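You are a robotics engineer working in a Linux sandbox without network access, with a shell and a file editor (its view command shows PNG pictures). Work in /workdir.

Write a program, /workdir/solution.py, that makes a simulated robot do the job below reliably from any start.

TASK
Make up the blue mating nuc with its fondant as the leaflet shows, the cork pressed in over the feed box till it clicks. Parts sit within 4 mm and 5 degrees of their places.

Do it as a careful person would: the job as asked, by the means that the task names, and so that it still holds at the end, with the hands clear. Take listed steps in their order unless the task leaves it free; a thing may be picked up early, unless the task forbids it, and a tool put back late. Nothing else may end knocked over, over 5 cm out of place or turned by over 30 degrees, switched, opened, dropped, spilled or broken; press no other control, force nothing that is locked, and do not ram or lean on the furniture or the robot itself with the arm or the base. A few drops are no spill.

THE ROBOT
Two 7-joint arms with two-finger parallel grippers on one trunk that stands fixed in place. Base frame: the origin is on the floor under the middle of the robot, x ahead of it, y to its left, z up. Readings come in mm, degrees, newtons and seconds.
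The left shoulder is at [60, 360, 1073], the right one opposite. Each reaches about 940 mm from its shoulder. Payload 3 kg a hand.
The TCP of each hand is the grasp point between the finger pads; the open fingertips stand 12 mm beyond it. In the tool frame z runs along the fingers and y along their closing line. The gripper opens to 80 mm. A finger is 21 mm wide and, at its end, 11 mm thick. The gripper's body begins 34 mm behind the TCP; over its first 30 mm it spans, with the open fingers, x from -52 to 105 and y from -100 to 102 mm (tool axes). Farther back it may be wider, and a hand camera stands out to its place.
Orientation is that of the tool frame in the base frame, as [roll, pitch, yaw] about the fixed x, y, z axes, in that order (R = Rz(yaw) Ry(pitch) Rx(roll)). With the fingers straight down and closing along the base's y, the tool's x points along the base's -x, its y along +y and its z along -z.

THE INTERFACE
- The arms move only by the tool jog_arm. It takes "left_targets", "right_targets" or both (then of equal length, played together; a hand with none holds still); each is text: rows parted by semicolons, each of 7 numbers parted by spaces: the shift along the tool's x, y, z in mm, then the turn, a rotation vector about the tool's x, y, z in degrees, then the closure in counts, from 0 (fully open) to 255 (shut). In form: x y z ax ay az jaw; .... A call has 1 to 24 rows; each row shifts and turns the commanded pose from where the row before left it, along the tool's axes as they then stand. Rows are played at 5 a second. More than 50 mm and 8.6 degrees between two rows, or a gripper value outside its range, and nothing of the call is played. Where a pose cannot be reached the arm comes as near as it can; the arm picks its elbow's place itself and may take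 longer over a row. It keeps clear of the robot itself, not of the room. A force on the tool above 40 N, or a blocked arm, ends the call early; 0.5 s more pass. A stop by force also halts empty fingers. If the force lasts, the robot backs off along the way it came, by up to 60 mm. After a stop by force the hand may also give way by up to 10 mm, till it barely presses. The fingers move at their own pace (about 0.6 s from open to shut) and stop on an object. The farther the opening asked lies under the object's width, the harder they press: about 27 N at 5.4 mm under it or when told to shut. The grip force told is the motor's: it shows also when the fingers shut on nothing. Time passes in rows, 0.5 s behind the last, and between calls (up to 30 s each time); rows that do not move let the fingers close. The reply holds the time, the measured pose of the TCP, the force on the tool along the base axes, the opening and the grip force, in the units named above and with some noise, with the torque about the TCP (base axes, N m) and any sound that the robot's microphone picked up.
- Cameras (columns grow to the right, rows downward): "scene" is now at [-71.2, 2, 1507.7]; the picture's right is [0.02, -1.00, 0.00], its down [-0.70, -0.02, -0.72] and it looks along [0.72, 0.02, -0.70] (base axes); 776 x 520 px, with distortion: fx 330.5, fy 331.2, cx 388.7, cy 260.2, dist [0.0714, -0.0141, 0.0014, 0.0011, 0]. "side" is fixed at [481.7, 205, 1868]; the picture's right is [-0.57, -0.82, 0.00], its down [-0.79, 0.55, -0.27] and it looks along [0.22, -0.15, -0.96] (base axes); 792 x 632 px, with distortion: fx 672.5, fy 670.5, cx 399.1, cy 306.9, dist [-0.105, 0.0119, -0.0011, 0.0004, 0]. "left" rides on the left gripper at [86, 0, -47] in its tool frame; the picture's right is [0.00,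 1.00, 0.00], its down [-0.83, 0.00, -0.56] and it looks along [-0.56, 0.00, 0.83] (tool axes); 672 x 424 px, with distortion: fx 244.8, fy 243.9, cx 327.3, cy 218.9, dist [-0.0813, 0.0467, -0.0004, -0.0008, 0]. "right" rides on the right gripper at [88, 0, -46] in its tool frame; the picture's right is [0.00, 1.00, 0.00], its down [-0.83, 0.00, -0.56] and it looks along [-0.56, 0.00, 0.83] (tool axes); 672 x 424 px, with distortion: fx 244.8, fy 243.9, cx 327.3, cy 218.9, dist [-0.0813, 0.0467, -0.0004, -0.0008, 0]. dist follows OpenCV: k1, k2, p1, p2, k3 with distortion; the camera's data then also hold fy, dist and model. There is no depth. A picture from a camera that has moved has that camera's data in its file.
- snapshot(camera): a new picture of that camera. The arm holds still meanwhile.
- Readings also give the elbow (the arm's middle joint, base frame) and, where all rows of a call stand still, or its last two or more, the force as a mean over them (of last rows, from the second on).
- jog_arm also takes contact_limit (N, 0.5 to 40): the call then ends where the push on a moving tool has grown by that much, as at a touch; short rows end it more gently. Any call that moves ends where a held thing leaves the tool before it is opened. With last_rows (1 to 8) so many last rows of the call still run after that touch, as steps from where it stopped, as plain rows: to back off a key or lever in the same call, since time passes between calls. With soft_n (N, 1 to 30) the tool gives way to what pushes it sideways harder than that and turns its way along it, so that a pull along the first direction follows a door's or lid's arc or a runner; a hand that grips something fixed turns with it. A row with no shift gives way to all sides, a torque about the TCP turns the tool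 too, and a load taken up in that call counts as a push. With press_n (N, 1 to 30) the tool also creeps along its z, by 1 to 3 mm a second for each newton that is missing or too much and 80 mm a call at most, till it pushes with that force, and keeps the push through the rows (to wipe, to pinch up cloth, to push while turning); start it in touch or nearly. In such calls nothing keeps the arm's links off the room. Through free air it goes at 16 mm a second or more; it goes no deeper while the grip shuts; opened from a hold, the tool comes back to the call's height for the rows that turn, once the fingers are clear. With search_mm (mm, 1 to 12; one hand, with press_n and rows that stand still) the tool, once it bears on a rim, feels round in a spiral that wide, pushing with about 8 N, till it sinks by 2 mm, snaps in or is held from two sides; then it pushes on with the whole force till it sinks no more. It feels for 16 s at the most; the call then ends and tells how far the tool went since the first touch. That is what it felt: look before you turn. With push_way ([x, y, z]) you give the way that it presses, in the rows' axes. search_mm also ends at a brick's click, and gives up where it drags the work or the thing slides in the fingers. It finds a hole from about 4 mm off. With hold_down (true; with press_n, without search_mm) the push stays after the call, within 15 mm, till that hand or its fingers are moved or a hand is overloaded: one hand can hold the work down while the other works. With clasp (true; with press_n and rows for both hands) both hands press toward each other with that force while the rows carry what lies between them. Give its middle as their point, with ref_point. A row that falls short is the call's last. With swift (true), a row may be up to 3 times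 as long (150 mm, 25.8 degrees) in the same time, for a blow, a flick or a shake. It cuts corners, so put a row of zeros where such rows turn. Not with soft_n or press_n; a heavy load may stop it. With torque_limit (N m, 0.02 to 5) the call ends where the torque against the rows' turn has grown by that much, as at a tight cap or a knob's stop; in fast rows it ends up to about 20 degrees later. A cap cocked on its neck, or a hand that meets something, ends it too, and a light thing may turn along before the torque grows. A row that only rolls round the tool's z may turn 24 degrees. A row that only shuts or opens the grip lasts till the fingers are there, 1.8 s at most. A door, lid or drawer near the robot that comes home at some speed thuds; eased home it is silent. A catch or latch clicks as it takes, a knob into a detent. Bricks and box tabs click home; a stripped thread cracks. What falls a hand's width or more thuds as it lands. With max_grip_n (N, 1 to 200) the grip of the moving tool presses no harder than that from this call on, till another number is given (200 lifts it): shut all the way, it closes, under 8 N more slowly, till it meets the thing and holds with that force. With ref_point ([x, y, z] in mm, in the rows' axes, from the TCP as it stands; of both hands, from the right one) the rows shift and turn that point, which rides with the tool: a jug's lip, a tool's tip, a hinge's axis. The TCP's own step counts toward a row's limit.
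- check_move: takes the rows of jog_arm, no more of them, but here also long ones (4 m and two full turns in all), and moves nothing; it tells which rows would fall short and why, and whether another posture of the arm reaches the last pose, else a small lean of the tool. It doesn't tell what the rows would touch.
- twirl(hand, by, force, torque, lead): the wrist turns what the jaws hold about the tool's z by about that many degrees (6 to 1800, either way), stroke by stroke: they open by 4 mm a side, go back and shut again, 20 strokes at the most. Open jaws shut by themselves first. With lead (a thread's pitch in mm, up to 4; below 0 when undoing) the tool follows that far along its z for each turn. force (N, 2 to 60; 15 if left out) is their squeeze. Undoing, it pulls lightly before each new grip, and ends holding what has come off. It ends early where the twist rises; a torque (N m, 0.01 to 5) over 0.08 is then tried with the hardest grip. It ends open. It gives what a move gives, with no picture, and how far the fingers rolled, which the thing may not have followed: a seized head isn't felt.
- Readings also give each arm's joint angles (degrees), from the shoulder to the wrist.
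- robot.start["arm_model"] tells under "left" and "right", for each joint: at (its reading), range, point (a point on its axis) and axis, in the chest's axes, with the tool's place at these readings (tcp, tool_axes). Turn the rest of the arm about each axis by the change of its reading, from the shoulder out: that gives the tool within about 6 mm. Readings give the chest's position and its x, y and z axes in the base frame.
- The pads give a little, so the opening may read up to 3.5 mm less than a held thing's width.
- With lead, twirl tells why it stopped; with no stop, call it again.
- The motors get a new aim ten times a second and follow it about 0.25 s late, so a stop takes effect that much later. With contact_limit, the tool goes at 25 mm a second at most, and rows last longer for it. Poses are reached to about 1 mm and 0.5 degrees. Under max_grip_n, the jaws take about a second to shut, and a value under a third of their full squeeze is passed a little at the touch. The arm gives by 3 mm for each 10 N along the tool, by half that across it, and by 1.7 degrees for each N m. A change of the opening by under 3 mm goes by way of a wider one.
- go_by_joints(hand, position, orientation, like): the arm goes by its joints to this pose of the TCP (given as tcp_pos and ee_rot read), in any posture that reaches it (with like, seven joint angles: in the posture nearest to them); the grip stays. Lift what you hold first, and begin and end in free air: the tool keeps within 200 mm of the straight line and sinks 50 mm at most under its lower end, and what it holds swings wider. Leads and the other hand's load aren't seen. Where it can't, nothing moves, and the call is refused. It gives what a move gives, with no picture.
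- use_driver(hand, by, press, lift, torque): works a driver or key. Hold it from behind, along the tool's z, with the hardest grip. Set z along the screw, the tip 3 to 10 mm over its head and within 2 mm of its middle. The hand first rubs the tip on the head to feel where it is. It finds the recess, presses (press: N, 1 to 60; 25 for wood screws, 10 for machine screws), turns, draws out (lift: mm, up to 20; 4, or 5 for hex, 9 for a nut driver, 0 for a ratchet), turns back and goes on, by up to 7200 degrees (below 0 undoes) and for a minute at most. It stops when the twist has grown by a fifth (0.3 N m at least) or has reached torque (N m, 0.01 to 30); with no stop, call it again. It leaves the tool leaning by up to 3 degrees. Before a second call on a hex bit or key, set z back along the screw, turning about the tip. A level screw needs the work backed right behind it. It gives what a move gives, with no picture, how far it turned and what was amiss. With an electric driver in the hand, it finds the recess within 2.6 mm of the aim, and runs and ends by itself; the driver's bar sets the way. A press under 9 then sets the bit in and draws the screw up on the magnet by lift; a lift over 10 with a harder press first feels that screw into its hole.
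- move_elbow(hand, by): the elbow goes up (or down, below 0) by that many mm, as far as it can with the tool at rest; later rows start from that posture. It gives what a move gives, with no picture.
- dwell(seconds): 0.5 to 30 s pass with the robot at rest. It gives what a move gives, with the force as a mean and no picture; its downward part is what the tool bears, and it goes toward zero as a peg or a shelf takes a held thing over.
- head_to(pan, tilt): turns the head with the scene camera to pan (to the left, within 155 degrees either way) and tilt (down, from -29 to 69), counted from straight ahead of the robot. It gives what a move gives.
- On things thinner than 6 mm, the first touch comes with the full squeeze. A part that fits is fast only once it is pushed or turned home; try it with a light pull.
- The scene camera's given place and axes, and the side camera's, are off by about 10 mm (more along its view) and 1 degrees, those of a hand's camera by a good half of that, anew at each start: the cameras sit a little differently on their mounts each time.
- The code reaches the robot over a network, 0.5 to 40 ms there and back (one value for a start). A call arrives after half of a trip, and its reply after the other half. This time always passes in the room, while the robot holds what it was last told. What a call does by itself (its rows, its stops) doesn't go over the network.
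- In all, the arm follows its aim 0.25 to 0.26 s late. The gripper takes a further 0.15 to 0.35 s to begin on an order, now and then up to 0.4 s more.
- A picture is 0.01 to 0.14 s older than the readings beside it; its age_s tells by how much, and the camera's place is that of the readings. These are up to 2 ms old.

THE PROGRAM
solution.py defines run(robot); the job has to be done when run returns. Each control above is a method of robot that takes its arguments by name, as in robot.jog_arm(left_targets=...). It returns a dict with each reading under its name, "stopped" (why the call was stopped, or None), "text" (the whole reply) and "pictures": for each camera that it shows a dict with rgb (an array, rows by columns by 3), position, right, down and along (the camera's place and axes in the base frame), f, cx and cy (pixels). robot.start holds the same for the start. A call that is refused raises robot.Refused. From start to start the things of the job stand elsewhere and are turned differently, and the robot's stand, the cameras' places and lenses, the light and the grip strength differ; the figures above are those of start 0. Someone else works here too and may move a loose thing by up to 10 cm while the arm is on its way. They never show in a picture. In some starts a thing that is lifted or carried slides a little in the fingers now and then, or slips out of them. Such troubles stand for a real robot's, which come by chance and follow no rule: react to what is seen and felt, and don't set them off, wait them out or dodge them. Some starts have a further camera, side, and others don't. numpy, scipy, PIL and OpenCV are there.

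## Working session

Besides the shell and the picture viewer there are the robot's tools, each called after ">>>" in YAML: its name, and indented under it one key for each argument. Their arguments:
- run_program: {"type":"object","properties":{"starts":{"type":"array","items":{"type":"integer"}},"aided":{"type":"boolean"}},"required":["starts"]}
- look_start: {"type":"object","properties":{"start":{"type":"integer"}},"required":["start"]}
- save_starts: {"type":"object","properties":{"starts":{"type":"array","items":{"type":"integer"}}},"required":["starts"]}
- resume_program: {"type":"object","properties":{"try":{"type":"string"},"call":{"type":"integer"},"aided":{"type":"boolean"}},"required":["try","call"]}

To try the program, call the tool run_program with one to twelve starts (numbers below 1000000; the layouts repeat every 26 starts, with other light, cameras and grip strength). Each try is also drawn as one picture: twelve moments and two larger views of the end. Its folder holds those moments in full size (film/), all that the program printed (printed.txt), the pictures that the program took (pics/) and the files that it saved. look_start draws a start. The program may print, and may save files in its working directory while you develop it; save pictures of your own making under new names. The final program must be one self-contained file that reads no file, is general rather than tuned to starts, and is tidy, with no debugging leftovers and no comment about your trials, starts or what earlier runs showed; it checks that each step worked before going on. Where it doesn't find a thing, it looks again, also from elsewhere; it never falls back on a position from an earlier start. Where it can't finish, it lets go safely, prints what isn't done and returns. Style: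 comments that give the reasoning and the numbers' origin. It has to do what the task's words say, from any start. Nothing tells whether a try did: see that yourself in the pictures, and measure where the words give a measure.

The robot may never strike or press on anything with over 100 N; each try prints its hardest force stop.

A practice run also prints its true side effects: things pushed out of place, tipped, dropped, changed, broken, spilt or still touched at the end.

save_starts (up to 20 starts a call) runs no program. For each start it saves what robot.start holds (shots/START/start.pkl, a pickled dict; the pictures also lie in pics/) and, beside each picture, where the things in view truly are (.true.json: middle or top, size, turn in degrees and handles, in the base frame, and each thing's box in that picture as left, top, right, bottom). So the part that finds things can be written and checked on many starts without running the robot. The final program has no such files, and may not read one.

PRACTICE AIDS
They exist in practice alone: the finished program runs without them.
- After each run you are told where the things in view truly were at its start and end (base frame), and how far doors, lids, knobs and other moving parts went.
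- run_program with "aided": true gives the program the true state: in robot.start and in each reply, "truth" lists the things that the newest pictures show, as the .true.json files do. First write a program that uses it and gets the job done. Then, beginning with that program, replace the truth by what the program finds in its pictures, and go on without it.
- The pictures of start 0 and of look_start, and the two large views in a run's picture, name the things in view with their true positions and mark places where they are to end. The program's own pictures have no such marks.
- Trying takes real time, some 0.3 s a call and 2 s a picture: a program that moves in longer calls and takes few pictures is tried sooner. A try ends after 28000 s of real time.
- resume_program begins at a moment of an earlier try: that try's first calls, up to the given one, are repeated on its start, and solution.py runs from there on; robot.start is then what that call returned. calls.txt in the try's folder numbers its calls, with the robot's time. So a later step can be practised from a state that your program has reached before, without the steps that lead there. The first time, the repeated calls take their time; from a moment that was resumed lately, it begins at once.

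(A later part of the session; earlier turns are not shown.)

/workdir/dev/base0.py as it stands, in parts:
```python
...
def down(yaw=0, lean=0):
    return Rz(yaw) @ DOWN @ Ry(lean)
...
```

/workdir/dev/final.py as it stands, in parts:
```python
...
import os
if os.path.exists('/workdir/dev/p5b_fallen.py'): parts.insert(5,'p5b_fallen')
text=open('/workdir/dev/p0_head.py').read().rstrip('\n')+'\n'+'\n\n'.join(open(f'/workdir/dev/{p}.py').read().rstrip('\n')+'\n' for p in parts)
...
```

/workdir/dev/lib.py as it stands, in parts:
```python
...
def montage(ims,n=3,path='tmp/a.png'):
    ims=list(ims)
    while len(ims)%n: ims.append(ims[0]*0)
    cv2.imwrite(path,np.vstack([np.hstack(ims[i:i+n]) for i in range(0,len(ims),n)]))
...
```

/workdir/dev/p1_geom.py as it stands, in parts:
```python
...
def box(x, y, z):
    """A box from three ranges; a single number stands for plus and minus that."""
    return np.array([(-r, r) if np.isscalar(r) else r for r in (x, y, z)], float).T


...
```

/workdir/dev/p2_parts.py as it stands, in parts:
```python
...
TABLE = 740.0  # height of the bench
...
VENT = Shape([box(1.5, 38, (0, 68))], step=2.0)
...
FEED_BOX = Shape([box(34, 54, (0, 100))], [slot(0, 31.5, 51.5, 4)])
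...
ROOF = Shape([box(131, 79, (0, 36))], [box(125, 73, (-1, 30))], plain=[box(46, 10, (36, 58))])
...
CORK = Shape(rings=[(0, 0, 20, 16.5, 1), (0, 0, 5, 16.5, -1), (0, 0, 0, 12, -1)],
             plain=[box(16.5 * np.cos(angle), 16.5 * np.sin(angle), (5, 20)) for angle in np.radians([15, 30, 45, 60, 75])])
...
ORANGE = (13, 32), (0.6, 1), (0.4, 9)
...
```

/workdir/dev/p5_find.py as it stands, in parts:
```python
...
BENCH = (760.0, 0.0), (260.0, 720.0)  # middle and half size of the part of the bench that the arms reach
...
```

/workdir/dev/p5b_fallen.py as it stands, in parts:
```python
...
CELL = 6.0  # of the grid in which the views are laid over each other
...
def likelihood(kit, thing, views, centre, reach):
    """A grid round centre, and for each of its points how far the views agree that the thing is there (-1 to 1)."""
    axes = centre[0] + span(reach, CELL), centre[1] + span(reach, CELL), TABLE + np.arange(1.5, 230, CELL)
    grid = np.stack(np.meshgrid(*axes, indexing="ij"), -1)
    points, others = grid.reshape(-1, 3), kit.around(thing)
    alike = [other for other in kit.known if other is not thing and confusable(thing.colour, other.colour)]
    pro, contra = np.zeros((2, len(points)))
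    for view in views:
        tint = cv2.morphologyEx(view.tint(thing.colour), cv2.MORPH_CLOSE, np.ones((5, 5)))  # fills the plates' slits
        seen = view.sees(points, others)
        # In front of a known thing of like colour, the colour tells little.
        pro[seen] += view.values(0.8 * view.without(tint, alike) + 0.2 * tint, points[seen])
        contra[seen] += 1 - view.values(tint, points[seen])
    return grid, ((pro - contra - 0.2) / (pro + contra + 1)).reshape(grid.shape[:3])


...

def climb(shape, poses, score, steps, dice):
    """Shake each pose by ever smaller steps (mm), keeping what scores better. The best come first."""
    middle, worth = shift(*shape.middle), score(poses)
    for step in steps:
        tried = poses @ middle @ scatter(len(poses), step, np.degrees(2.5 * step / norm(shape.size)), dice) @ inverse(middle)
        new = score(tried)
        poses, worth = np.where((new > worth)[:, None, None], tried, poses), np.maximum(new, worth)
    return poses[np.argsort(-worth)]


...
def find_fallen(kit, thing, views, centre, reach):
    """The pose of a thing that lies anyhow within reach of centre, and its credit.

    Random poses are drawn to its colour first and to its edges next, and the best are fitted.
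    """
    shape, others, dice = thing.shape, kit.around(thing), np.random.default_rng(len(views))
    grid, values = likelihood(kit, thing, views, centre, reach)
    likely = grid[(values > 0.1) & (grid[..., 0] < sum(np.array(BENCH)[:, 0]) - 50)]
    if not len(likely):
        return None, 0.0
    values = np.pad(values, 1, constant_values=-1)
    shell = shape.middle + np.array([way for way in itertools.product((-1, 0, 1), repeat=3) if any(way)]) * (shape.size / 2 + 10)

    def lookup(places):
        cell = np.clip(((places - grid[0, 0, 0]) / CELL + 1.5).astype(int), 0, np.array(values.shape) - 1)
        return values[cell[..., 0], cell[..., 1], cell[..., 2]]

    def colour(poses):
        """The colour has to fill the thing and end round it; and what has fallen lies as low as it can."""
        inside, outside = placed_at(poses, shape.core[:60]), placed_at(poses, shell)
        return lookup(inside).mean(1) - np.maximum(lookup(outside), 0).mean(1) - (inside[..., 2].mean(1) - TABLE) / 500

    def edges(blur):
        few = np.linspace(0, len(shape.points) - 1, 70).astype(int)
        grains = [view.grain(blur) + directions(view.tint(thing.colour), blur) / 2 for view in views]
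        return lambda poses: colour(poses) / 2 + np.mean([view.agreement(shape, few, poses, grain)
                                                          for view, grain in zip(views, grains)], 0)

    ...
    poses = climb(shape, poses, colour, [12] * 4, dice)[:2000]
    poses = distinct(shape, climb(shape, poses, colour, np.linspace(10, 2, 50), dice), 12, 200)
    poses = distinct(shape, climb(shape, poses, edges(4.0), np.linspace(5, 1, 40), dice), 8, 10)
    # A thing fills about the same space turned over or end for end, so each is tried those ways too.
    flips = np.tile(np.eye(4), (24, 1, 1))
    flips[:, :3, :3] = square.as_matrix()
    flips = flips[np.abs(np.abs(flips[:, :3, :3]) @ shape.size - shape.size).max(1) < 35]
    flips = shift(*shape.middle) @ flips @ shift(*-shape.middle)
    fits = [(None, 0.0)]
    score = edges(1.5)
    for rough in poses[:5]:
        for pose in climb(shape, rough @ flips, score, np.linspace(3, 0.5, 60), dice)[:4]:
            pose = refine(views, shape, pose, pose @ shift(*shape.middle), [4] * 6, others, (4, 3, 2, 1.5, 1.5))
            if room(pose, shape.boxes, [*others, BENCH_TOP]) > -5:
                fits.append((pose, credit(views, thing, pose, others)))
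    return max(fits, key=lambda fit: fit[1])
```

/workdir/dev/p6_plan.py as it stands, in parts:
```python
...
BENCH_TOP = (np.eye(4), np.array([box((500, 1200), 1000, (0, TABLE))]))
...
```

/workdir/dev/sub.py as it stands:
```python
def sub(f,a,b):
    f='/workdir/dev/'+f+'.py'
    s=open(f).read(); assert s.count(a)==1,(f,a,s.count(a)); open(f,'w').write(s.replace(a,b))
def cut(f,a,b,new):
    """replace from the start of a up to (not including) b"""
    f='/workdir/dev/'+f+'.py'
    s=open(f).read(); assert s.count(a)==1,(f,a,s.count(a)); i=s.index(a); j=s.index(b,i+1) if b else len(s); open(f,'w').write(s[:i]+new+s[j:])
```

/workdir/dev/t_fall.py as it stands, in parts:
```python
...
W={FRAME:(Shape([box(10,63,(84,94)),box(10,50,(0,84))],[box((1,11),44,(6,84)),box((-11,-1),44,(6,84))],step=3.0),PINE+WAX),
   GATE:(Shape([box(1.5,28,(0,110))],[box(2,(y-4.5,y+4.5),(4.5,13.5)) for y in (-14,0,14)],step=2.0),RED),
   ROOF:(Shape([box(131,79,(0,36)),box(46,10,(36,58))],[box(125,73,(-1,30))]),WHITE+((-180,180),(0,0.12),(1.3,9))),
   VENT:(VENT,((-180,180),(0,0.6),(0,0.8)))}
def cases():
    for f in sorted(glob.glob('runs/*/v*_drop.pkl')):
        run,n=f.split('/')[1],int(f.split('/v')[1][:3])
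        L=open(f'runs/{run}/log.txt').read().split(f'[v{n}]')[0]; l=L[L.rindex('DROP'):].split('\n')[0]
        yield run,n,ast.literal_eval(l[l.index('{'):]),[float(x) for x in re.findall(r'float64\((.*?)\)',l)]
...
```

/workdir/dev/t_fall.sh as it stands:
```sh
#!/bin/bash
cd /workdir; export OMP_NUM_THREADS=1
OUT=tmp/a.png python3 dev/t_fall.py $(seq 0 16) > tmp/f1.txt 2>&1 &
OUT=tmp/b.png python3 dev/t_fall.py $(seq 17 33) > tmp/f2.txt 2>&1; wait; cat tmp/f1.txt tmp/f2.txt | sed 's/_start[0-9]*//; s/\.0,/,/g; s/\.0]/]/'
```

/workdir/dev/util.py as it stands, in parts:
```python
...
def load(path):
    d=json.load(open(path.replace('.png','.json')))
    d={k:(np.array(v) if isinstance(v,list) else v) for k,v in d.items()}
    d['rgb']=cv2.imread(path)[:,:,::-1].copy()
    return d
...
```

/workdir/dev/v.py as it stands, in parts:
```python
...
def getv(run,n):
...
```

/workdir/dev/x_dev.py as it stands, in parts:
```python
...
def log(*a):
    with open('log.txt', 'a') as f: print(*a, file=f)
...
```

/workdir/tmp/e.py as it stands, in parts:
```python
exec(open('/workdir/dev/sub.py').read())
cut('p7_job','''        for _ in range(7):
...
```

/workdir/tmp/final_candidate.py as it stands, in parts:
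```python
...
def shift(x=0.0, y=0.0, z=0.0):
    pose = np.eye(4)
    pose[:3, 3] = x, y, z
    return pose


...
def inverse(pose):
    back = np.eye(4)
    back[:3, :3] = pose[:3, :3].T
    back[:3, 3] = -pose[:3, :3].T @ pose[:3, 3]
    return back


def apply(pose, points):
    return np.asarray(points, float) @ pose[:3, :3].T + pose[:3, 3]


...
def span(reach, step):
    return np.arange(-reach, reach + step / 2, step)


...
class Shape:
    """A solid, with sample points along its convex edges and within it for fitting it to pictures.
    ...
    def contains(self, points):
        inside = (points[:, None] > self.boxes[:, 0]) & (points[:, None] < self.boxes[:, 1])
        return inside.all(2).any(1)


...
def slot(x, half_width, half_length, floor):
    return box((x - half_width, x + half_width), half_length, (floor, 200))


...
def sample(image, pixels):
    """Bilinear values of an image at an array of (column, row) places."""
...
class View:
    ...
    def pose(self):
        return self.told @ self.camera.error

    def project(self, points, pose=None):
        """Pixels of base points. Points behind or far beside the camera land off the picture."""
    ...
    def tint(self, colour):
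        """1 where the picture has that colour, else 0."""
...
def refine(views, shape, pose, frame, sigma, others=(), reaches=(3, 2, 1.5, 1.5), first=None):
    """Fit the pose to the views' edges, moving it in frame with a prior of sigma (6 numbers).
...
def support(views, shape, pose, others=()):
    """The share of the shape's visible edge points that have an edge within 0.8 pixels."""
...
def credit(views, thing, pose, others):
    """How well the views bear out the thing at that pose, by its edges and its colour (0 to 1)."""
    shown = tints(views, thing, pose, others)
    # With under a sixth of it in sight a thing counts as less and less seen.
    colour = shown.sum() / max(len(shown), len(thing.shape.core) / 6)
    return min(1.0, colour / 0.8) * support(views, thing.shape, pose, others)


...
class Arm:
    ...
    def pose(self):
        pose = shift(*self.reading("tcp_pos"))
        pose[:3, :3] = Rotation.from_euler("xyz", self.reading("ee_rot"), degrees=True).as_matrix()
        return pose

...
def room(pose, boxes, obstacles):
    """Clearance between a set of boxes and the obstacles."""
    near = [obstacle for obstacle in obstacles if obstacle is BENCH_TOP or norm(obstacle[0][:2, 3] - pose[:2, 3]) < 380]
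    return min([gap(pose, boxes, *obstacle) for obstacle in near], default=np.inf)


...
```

```bash
cd /workdir; export OMP_NUM_THREADS=1; cat > tmp/q.py <<'EOF'
__name__='x'
exec(open('dev/t_fall.py').read())
KITS=pickle.load(open('tmp/fall_kits.pkl','rb'))
ims=[]
for k,(run,n,tr,at) in enumerate(cases()):
    if k in (0,8,20,24,29,19):
        V,kit,th=getv(run,n); col=W.get(th.shape,(0,th.colour))[1]; w={CORK:30,ROOF:150}.get(th.shape,70)
        for j,v in enumerate((V[2],V[3],V[4],V[2])):
            im=np.clip(v.rgb*95/v.camera.grey,0,255).astype(np.uint8)[:,:,::-1].copy(); m=v.tint(col)>0
            if j==3: im[m]=im[m]//2+np.uint8([120,0,120])
            px=np.clip(v.project(np.array(tr['centre'])).astype(int),0,[671,423]); im=cv2.copyMakeBorder(im,w,w,w,w,0)[px[1]:px[1]+2*w,px[0]:px[0]+2*w]
            ims.append(cv2.resize(im,(220,220),interpolation=cv2.INTER_CUBIC))
montage(ims,8)
# feed box wall
acc=[]
for f in sorted(glob.glob('runs/02[45]_*/v*_hold.pkl')):
    try: V,kit,th=getv(f.split('/')[1],f.split('/v')[1][:3])
    except Exception as e: continue
    if th.shape is FEED_BOX and th.pose is not None:
        v=V[1]; side=np.sign(apply(inverse(th.pose),v.pose[:3,3])[0]); Y,Z=np.meshgrid(np.arange(-70,70,.25),np.arange(110,-10,-.25))
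        acc.append(sample(v.rgb*95/v.camera.grey,v.project(apply(th.pose,np.stack([Y*0+34*side,Y,Z],-1)))))
im=np.clip(np.median(acc,0),0,255).astype(np.uint8)[:,:,::-1].copy()
for y in range(-60,61,10): cv2.line(im,((y+70)*4,350),((y+70)*4,359),(255,255,255))
for z in range(0,101,10): cv2.line(im,(40,(110-z)*4),(62,(110-z)*4),(255,255,255))
a=cv2.imread('tmp/a.png'); cv2.imwrite('tmp/a.png',np.vstack([a,cv2.copyMakeBorder(im,0,0,0,a.shape[1]-im.shape[1],0)]))
EOF
python3 tmp/q.py
```

```text
(no output)
```

View /workdir/tmp/a.png

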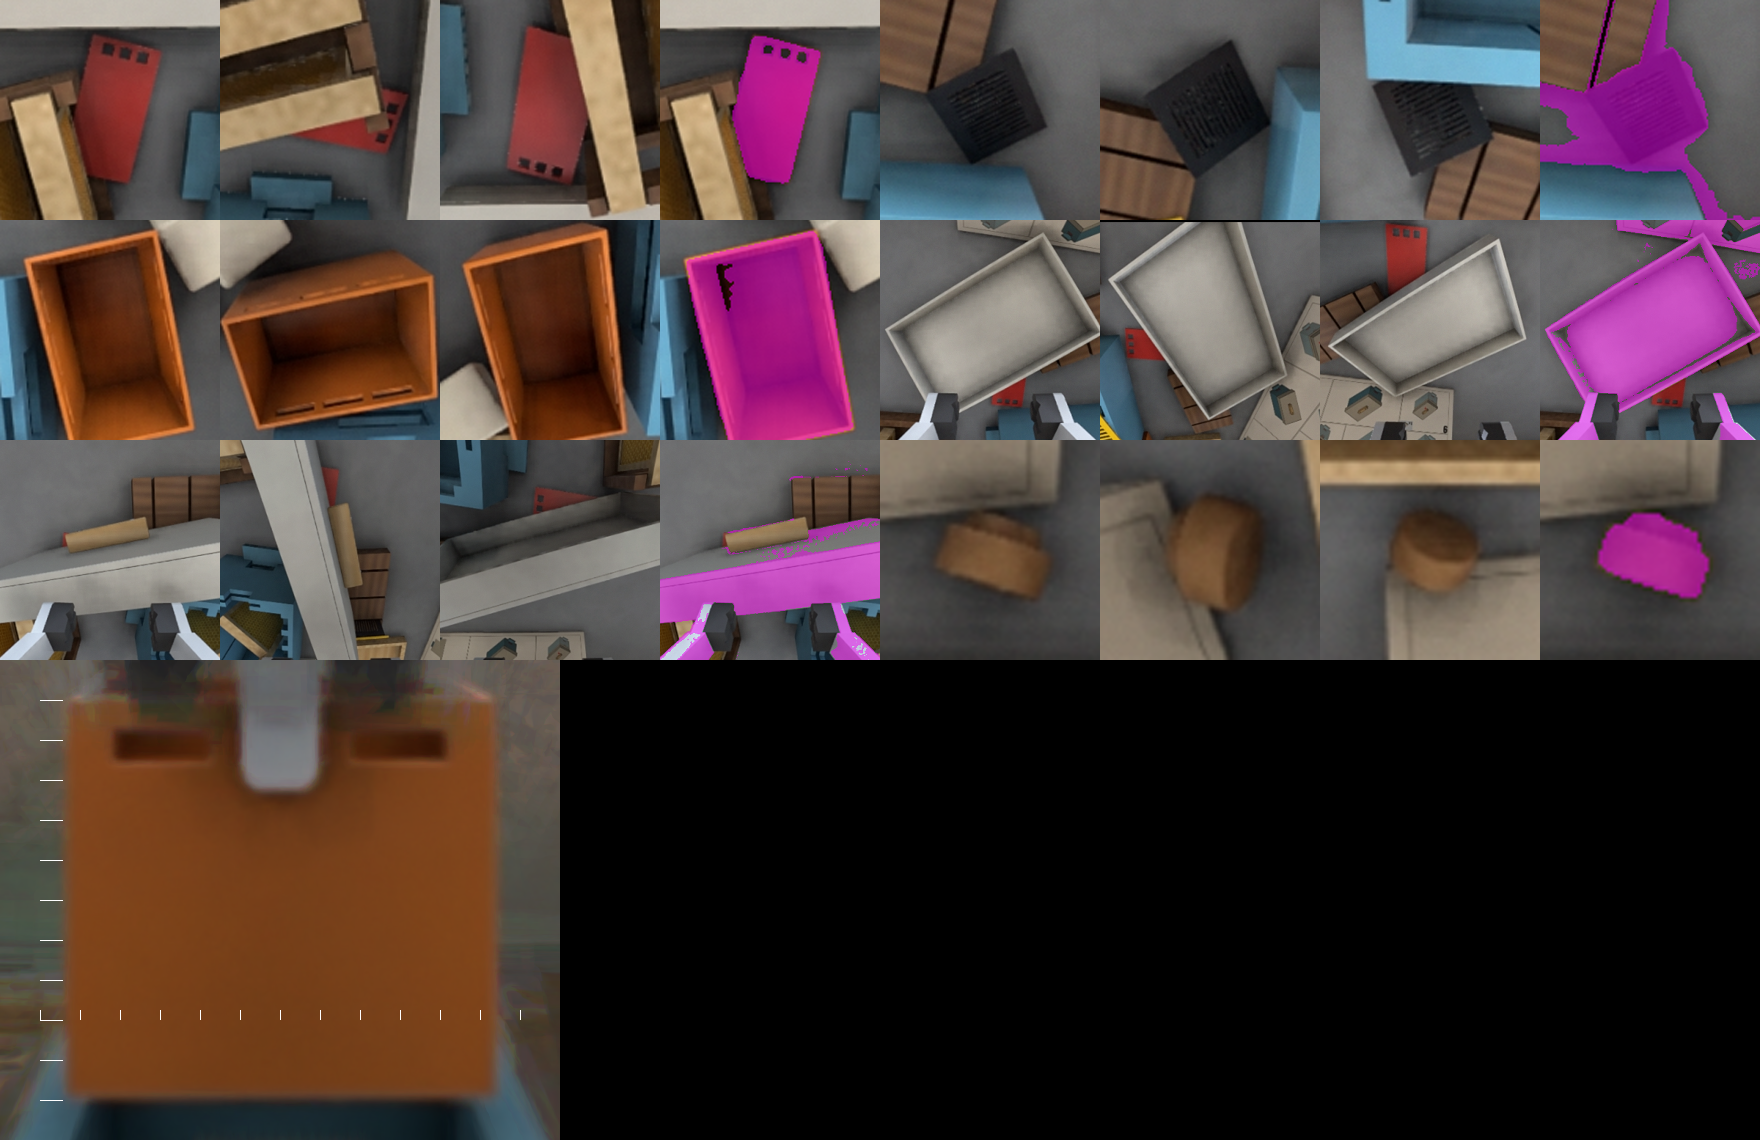

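```bash
cd /workdir; export OMP_NUM_THREADS=1; python3 - <<'EOF'
s=open('/workdir/dev/t_fall.py').read()
s=s.replace("VENT:(VENT,((-180,180),(0,0.6),(0,0.8)))}","FEED_BOX:(Shape([box(34,54,(0,100))],[slot(0,31.5,51.5,4),*(box(35,(y-12,y+12),(84,92)) for y in (-29.5,0,29.5))]),ORANGE)}")
open('/workdir/dev/t_fall.py','w').write(s)
s=open('/workdir/dev/p5b_fallen.py').read()
s=s.replace("            if room(pose, shape.boxes, [*others, BENCH_TOP]) > -5:\n","            log('    fit', apply(pose, shape.middle), pose[2, :3] * 100, round(room(pose, shape.boxes, [*others, BENCH_TOP])), round(credit(views, thing, pose, others), 2), round(support(views, shape, pose, others), 2))  # dev\n            if room(pose, shape.boxes, [*others, BENCH_TOP]) > -5:\n")
open('/workdir/dev/p5b_fallen.py','w').write(s)
s=open('/workdir/dev/t_fall.py').read()
s=s.replace("def cases():","np.set_printoptions(suppress=True,precision=0)\nif os.environ.get('V'): log=print\ndef cases():")
open('/workdir/dev/t_fall.py','w').write(s)
EOF
V=1 python3 dev/t_fall.py 0 20 24 29 | sed 's/  */ /g' | awk '/fit/{n++; if(n<=12) print; next}{n=0; print}'
```

```text
 fit [697. 257. 747.] [-99. -10. 4.] -12 0.92 0.92
 fit [697. 257. 743.] [-100. -5. -5.] -8 0.73 0.73
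 fit [697. 257. 748.] [99. 10. 4.] -12 0.92 0.92
 fit [697. 257. 747.] [100. -8. -5.] -11 0.77 0.77
 fit [697. 257. 749.] [-99. -14. 5.] -10 0.91 0.91
 fit [694. 255. 757.] [ 90. -42. 9.] -8 0.32 0.32
 fit [695. 255. 753.] [85. 52. 3.] -5 0.39 0.39
 fit [695. 255. 752.] [-87. 50. -2.] -6 0.36 0.36
 fit [698. 277. 789.] [ -2. -41. -91.] -12 0.39 0.39
 fit [698. 277. 789.] [-2. 41. 91.] -13 0.42 0.42
 fit [694. 277. 792.] [ 1. 46. -89.] -10 0.36 0.36
 fit [695. 276. 789.] [ 1. -50. 87.] -13 0.36 0.36
0 027_start151 entrance [696.0, 257.0, 747.0] tilt 87 0.39 off 6.6 tilt 88 24s
 fit [849. 187. 767.] [ 3. -1. -100.] -31 0.4 0.4
 fit [850. 190. 760.] [ -5. 2. -100.] -27 0.46 0.46
 fit [852. 189. 775.] [ -3. 6. 100.] -39 0.4 0.4
 fit [854. 187. 773.] [ -6. -1. 100.] -35 0.4 0.4
 fit [850. 187. 760.] [ 10. 6. -99.] -31 0.5 0.5
 fit [850. 191. 761.] [ -7. 1. -100.] -28 0.45 0.45
 fit [854. 185. 775.] [ 4. -6. 100.] -40 0.43 0.43
 fit [854. 185. 780.] [-14. -3. 99.] -32 0.34 0.34
 fit [849. 186. 772.] [ -1. 17. -99.] -41 0.61 0.61
 fit [849. 186. 772.] [ 1. -17. -99.] -41 0.61 0.61
 fit [852. 189. 784.] [ 8. -18. 98.] -36 0.45 0.45
 fit [846. 185. 772.] [ 4. 23. 97.] -40 0.34 0.34
20 029_start155 roof [849.0, 187.0, 770.0] tilt 170 none
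 fit [963. 113. 858.] [ 17. -82. 55.] 16 0.46 0.46
 fit [967. 111. 856.] [-18. 83. 53.] 12 0.41 0.41
 fit [956. 123. 850.] [-21. -89. -41.] 9 0.29 0.29
 fit [955. 105. 861.] [ 22. 83. -52.] 23 0.23 0.24
 fit [973. 114. 845.] [22. 81. 55.] -4 0.4 0.4
 fit [977. 121. 839.] [-19. -81. 55.] -6 0.4 0.4
 fit [972. 110. 813.] [-24. 82. -52.] -26 0.27 0.27
 fit [966. 103. 842.] [ 25. -88. -41.] -2 0.26 0.26
 fit [962. 54. 865.] [26. 81. 53.] 13 0.39 0.39
 fit [962. 54. 865.] [-26. -81. 53.] 13 0.39 0.39
 fit [965. 49. 848.] [ 22. -81. -55.] 12 0.22 0.22
 fit [960. 56. 861.] [-28. 79. -55.] 18 0.2 0.2
24 030_start157 roof [777.0, 179.0, 840.0] tilt 92 0.46 off 197.7 tilt 57 18s
 fit [ 965. -293. 754.] [47. -0. 88.] 0 0.58 0.58
 fit [ 968. -293. 749.] [-42. 18. 89.] -6 0.57 0.57
 fit [ 968. -293. 749.] [10. 46. 88.] -6 0.56 0.56
 fit [ 968. -293. 749.] [ -8. -47. 88.] -6 0.57 0.57
 fit [ 964. -293. 755.] [30. 30. 91.] 1 0.53 0.53
 fit [ 965. -294. 755.] [ 0. -47. 88.] 1 0.6 0.6
 fit [ 963. -293. 757.] [32. 6. 95.] 4 0.58 0.58
 fit [ 964. -294. 756.] [-45. -1. 89.] 2 0.59 0.59
 fit [ 965. -293. 754.] [10. 46. 88.] 0 0.57 0.57
 fit [ 964. -293. 754.] [ -6. -42. 91.] 0 0.56 0.56
 fit [ 966. -294. 752.] [ 46. -11. 88.] -3 0.57 0.57
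 fit [ 966. -294. 751.] [-42. 15. 90.] -3 0.55 0.55
29 031_start161 cork [965.0, -293.0, 757.0] tilt 90 0.61 off 1.4 tilt 27 12s
```

```bash
cd /workdir; export OMP_NUM_THREADS=1; python3 - <<'EOF'
exec(open('/workdir/dev/sub.py').read())
sub('p5b_fallen','''    likely = grid[(values > 0.1) & (grid[..., 0] < sum(np.array(BENCH)[:, 0]) - 50)]
''','''    likely = grid[values > 0.1]
''')
sub('p5b_fallen','''    axes = centre[0] + span(reach, CELL), centre[1] + span(reach, CELL), TABLE + np.arange(1.5, 230, CELL)
''','''    # The leaflet stands beyond 970, where no hand reaches anyway.
    axes = np.arange(500, 970, CELL), centre[1] + span(reach, CELL), TABLE + np.arange(1.5, 230, CELL)
''')
sub('p5b_fallen','''        return lookup(inside).mean(1) - np.maximum(lookup(outside), 0).mean(1) - (inside[..., 2].mean(1) - TABLE) / 500
''','''        low = flatness(poses) / 10 - (inside[..., 2].mean(1) - TABLE) / 500
        return lookup(inside).mean(1) - np.maximum(lookup(outside), 0).mean(1) + low
''')
sub('p5b_fallen','''def climb(''','''def flatness(poses):
    """1 for a thing that lies level on one of its sides, fading out by 15 degrees."""
    return np.abs(poses[..., 2, :3]).max(-1) ** 60


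def climb(''')
cut('p5b_fallen','''    fits = [(None, 0.0)]''','''    return max(fits, key=lambda fit: fit[1])''','''    fits, score = [(None, 0.0)], edges(1.5)
    for rough in poses[:5]:
        for pose in climb(shape, rough @ flips, score, np.linspace(3, 0.5, 60), dice)[:4]:
            pose = refine(views, shape, pose, pose @ shift(*shape.middle), [4] * 6, others, (4, 3, 2, 1.5, 1.5))
            core = apply(pose, shape.core)
            buried = sum(other.shape.contains(apply(inverse(other.pose), core)) for other in kit.known) + (core[:, 2] < TABLE - 3)
            log('    fit', apply(pose, shape.middle), pose[2, :3] * 100, round(buried.mean(), 2), round(credit(views, thing, pose, others), 2), round(support(views, shape, pose, others), 2))  # dev
            if buried.mean() < 0.15:
                fits.append((pose, credit(views, thing, pose, others)))
''')
s=open('/workdir/dev/p5b_fallen.py').read(); print(s[-700:])
EOF
cat dev/sub.py
```

```text
e, rough @ flips, score, np.linspace(3, 0.5, 60), dice)[:4]:
            pose = refine(views, shape, pose, pose @ shift(*shape.middle), [4] * 6, others, (4, 3, 2, 1.5, 1.5))
            core = apply(pose, shape.core)
            buried = sum(other.shape.contains(apply(inverse(other.pose), core)) for other in kit.known) + (core[:, 2] < TABLE - 3)
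            log('    fit', apply(pose, shape.middle), pose[2, :3] * 100, round(buried.mean(), 2), round(credit(views, thing, pose, others), 2), round(support(views, shape, pose, others), 2))  # dev
            if buried.mean() < 0.15:
                fits.append((pose, credit(views, thing, pose, others)))
    return max(fits, key=lambda fit: fit[1])

def sub(f,a,b):
    f='/workdir/dev/'+f+'.py'
    s=open(f).read(); assert s.count(a)==1,(f,a,s.count(a)); open(f,'w').write(s.replace(a,b))
def cut(f,a,b,new):
    """replace from the start of a up to (not including) b"""
    f='/workdir/dev/'+f+'.py'
    s=open(f).read(); assert s.count(a)==1,(f,a,s.count(a)); i=s.index(a); j=s.index(b,i+1) if b else len(s); open(f,'w').write(s[:i]+new+s[j:])
```

```bash
cd /workdir; export OMP_NUM_THREADS=1; python3 - <<'EOF'
exec(open('/workdir/dev/sub.py').read())
sub('p5b_fallen','''    return max(fits, key=lambda fit: fit[1])
''','''    # Where the views leave a doubt, lying level is likelier than not, and right way up likelier than upside down.
    return max(fits, key=lambda fit: fit[1] + (flatness(fit[0]) / 15 + fit[0][2, 2] / 100 if fit[1] else 0))
''')
EOF
dev/t_fall.sh; V=1 python3 dev/t_fall.py 29 24| sed 's/  */ /g'
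```

```text
0 027 entrance [696, 257, 747] tilt 87 0.92 off   1.5 tilt  87 22s
1 027 queen ex [847, 39, 767] tilt 90 0.98 off   1.6 tilt  90 22s
2 027 comb fra [656, 136, 812] tilt 0 0.91 off   1.1 tilt   0 25s
3 027 fondant  [725, -277, 783] tilt 180 0.74 off   0.8 tilt   0 17s
4 027 feed box [641, -214, 774] tilt 90 0.85 off   0.5 tilt  90 19s
5 027 roof     [765, 134, 836] tilt 44 0.90 off   0.7 tilt  43 23s
6 028 entrance [653, 46, 807] tilt 8 0.48 off   2.0 tilt   8 25s
7 028 queen ex [824, 11, 767] tilt 90 0.70 off   0.4 tilt  90 19s
8 028 vent scr [758, -143, 761] tilt 90 0.75 off   1.8 tilt  89 18s
9 028 comb fra [646, -37, 762] tilt 90 0.46 off 176.1 tilt  90 19s
10 028 fondant  [613, -280, 787] tilt 0 0.89 off   1.8 tilt   0 14s
11 028 cork     [885, -315, 755] tilt 0 0.82 off   1.7 tilt   2 10s
12 028 inner co [840, -300, 750] tilt 0 0.86 off   0.4 tilt   0 13s
13 028 roof     [717, 8, 870] tilt 14 0.54 off   0.9 tilt  14 18s
14 029 entrance [761, 151, 741] tilt 90 0.82 off   1.8 tilt  90 18s
15 029 queen ex [641, 54, 861] tilt 90 0.68 off   1.1 tilt  90 21s
16 029 vent scr [827, -156, 746] tilt 90 0.43 off 285.6 tilt  19 18s
17 029 comb fra [573, 112, 872] tilt 92 0.74 off   0.6 tilt  93 25s
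18 029 fondant  [748, -198, 774] tilt 81 0.71 off   1.2 tilt  81 21s
19 029 feed box [675, -123, 790] tilt 0 0.75 off   1.2 tilt   0 20s
20 029 roof     [849, 187, 770] tilt 170 0.57 off   1.2 tilt 171 18s
21 030 entrance [752, 210, 741] tilt 90 0.88 off   1.5 tilt  90 19s
22 030 queen ex [833, -24, 783] tilt 90 0.81 off   0.8 tilt  90 20s
23 030 cork     [726, -255, 754] tilt 0 0.88 off   1.9 tilt   2 13s
24 030 roof     [777, 179, 840] tilt 92 0.57 off   0.7 tilt  92 19s
25 031 entrance [732, 33, 752] tilt 90 0.86 off   1.1 tilt  90 20s
26 031 queen ex [781, -85, 796] tilt 5 0.92 off   0.8 tilt   5 18s
27 031 comb fra [721, 76, 801] tilt 75 0.86 off   0.9 tilt  75 18s
28 031 fondant  [669, -225, 783] tilt 0 0.91 off   0.4 tilt   0 16s
29 031 cork     [965, -293, 757] tilt 90 0.79 off   2.1 tilt  91 10s
30 031 feed box [711, -364, 794] tilt 90 0.94 off   1.0 tilt  90 14s
31 031 roof     [690, 3, 888] tilt 1 0.85 off   0.3 tilt   1 17s
 fit [754. 179. 842.] [ 5. 100. 3.] 0.0 0.27 0.33
 fit [755. 177. 839.] [-11. -99. 3.] 0.0 0.34 0.43
 fit [765. 183. 843.] [ -4. 99. -15.] 0.03 0.2 0.25
 fit [762. 177. 821.] [ -1. -99. -10.] 0.0 0.17 0.23
 fit [755. 178. 841.] [17. 99. 3.] 0.0 0.49 0.61
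 fit [756. 174. 841.] [-17. -98. 3.] 0.0 0.55 0.68
 fit [776. 181. 845.] [ -7. 100. -3.] 0.0 0.29 0.39
 fit [750. 173. 842.] [ 6. -100. -2.] 0.03 0.13 0.19
 fit [756. 174. 841.] [-17. -98. 3.] 0.0 0.54 0.68
 fit [755. 175. 838.] [13. 99. 3.] 0.0 0.36 0.45
 fit [763. 179. 825.] [ 1. -100. -9.] 0.0 0.17 0.23
 fit [760. 180. 829.] [ 6. 100. -5.] 0.0 0.16 0.22
 fit [777. 179. 841.] [-17. 98. -3.] 0.0 0.56 0.78
 fit [756. 174. 841.] [17. 98. 3.] 0.0 0.54 0.68
 fit [777. 179. 841.] [ 17. -98. -3.] 0.0 0.57 0.78
 fit [775. 184. 850.] [ -5. -100. 7.] 0.0 0.14 0.19
 fit [755. 176. 845.] [11. 99. 3.] 0.0 0.36 0.45
 fit [756. 174. 841.] [-17. -98. 3.] 0.0 0.54 0.68
 fit [758. 171. 844.] [ -0. 99. -14.] 0.04 0.21 0.27
 fit [756. 168. 843.] [ 2. -100. -8.] 0.03 0.18 0.24
24 030_start157 roof [777.0, 179.0, 840.0] tilt 92 0.57 off 0.7 tilt 92 18s
 fit [ 963. -292. 757.] [ -3. -100. -2.] 0.0 0.78 0.78
 fit [ 963. -292. 756.] [-100. 5. -2.] 0.0 0.77 0.77
 fit [ 963. -292. 757.] [100. -4. -2.] 0.0 0.77 0.77
 fit [ 963. -292. 756.] [ 4. 100. -2.] 0.0 0.77 0.77
 fit [ 962. -293. 758.] [58. 31. 76.] 0.0 0.54 0.54
 fit [ 963. -293. 757.] [-34. 49. 80.] 0.0 0.55 0.55
 fit [ 964. -294. 756.] [-43. -45. 78.] 0.0 0.62 0.62
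 fit [ 963. -294. 757.] [ 21. -64. 74.] 0.0 0.57 0.57
 fit [ 963. -292. 757.] [ 4. -100. -2.] 0.0 0.77 0.77
 fit [ 963. -293. 757.] [100. 1. -2.] 0.0 0.76 0.76
 fit [ 963. -292. 757.] [ 3. 100. -2.] 0.0 0.78 0.78
 fit [ 962. -293. 758.] [ -3. -100. 2.] 0.0 0.69 0.69
 fit [ 963. -293. 757.] [ -1. -100. -2.] 0.0 0.79 0.79
 fit [ 963. -293. 757.] [ 1. 100. -2.] 0.0 0.78 0.78
 fit [ 963. -293. 757.] [100. 3. -2.] 0.0 0.77 0.77
 fit [ 963. -293. 757.] [-99. -15. -1.] 0.0 0.75 0.75
 fit [ 963. -293. 757.] [ 93. -38. -2.] 0.0 0.78 0.78
 fit [ 963. -293. 757.] [-88. 48. -2.] 0.0 0.79 0.79
 fit [ 963. -293. 757.] [-43. -90. -1.] 0.0 0.78 0.78
 fit [ 963. -293. 757.] [47. 88. -2.] 0.0 0.78 0.78
29 031_start161 cork [965.0, -293.0, 757.0] tilt 90 0.79 off 2.1 tilt 91 10s
```

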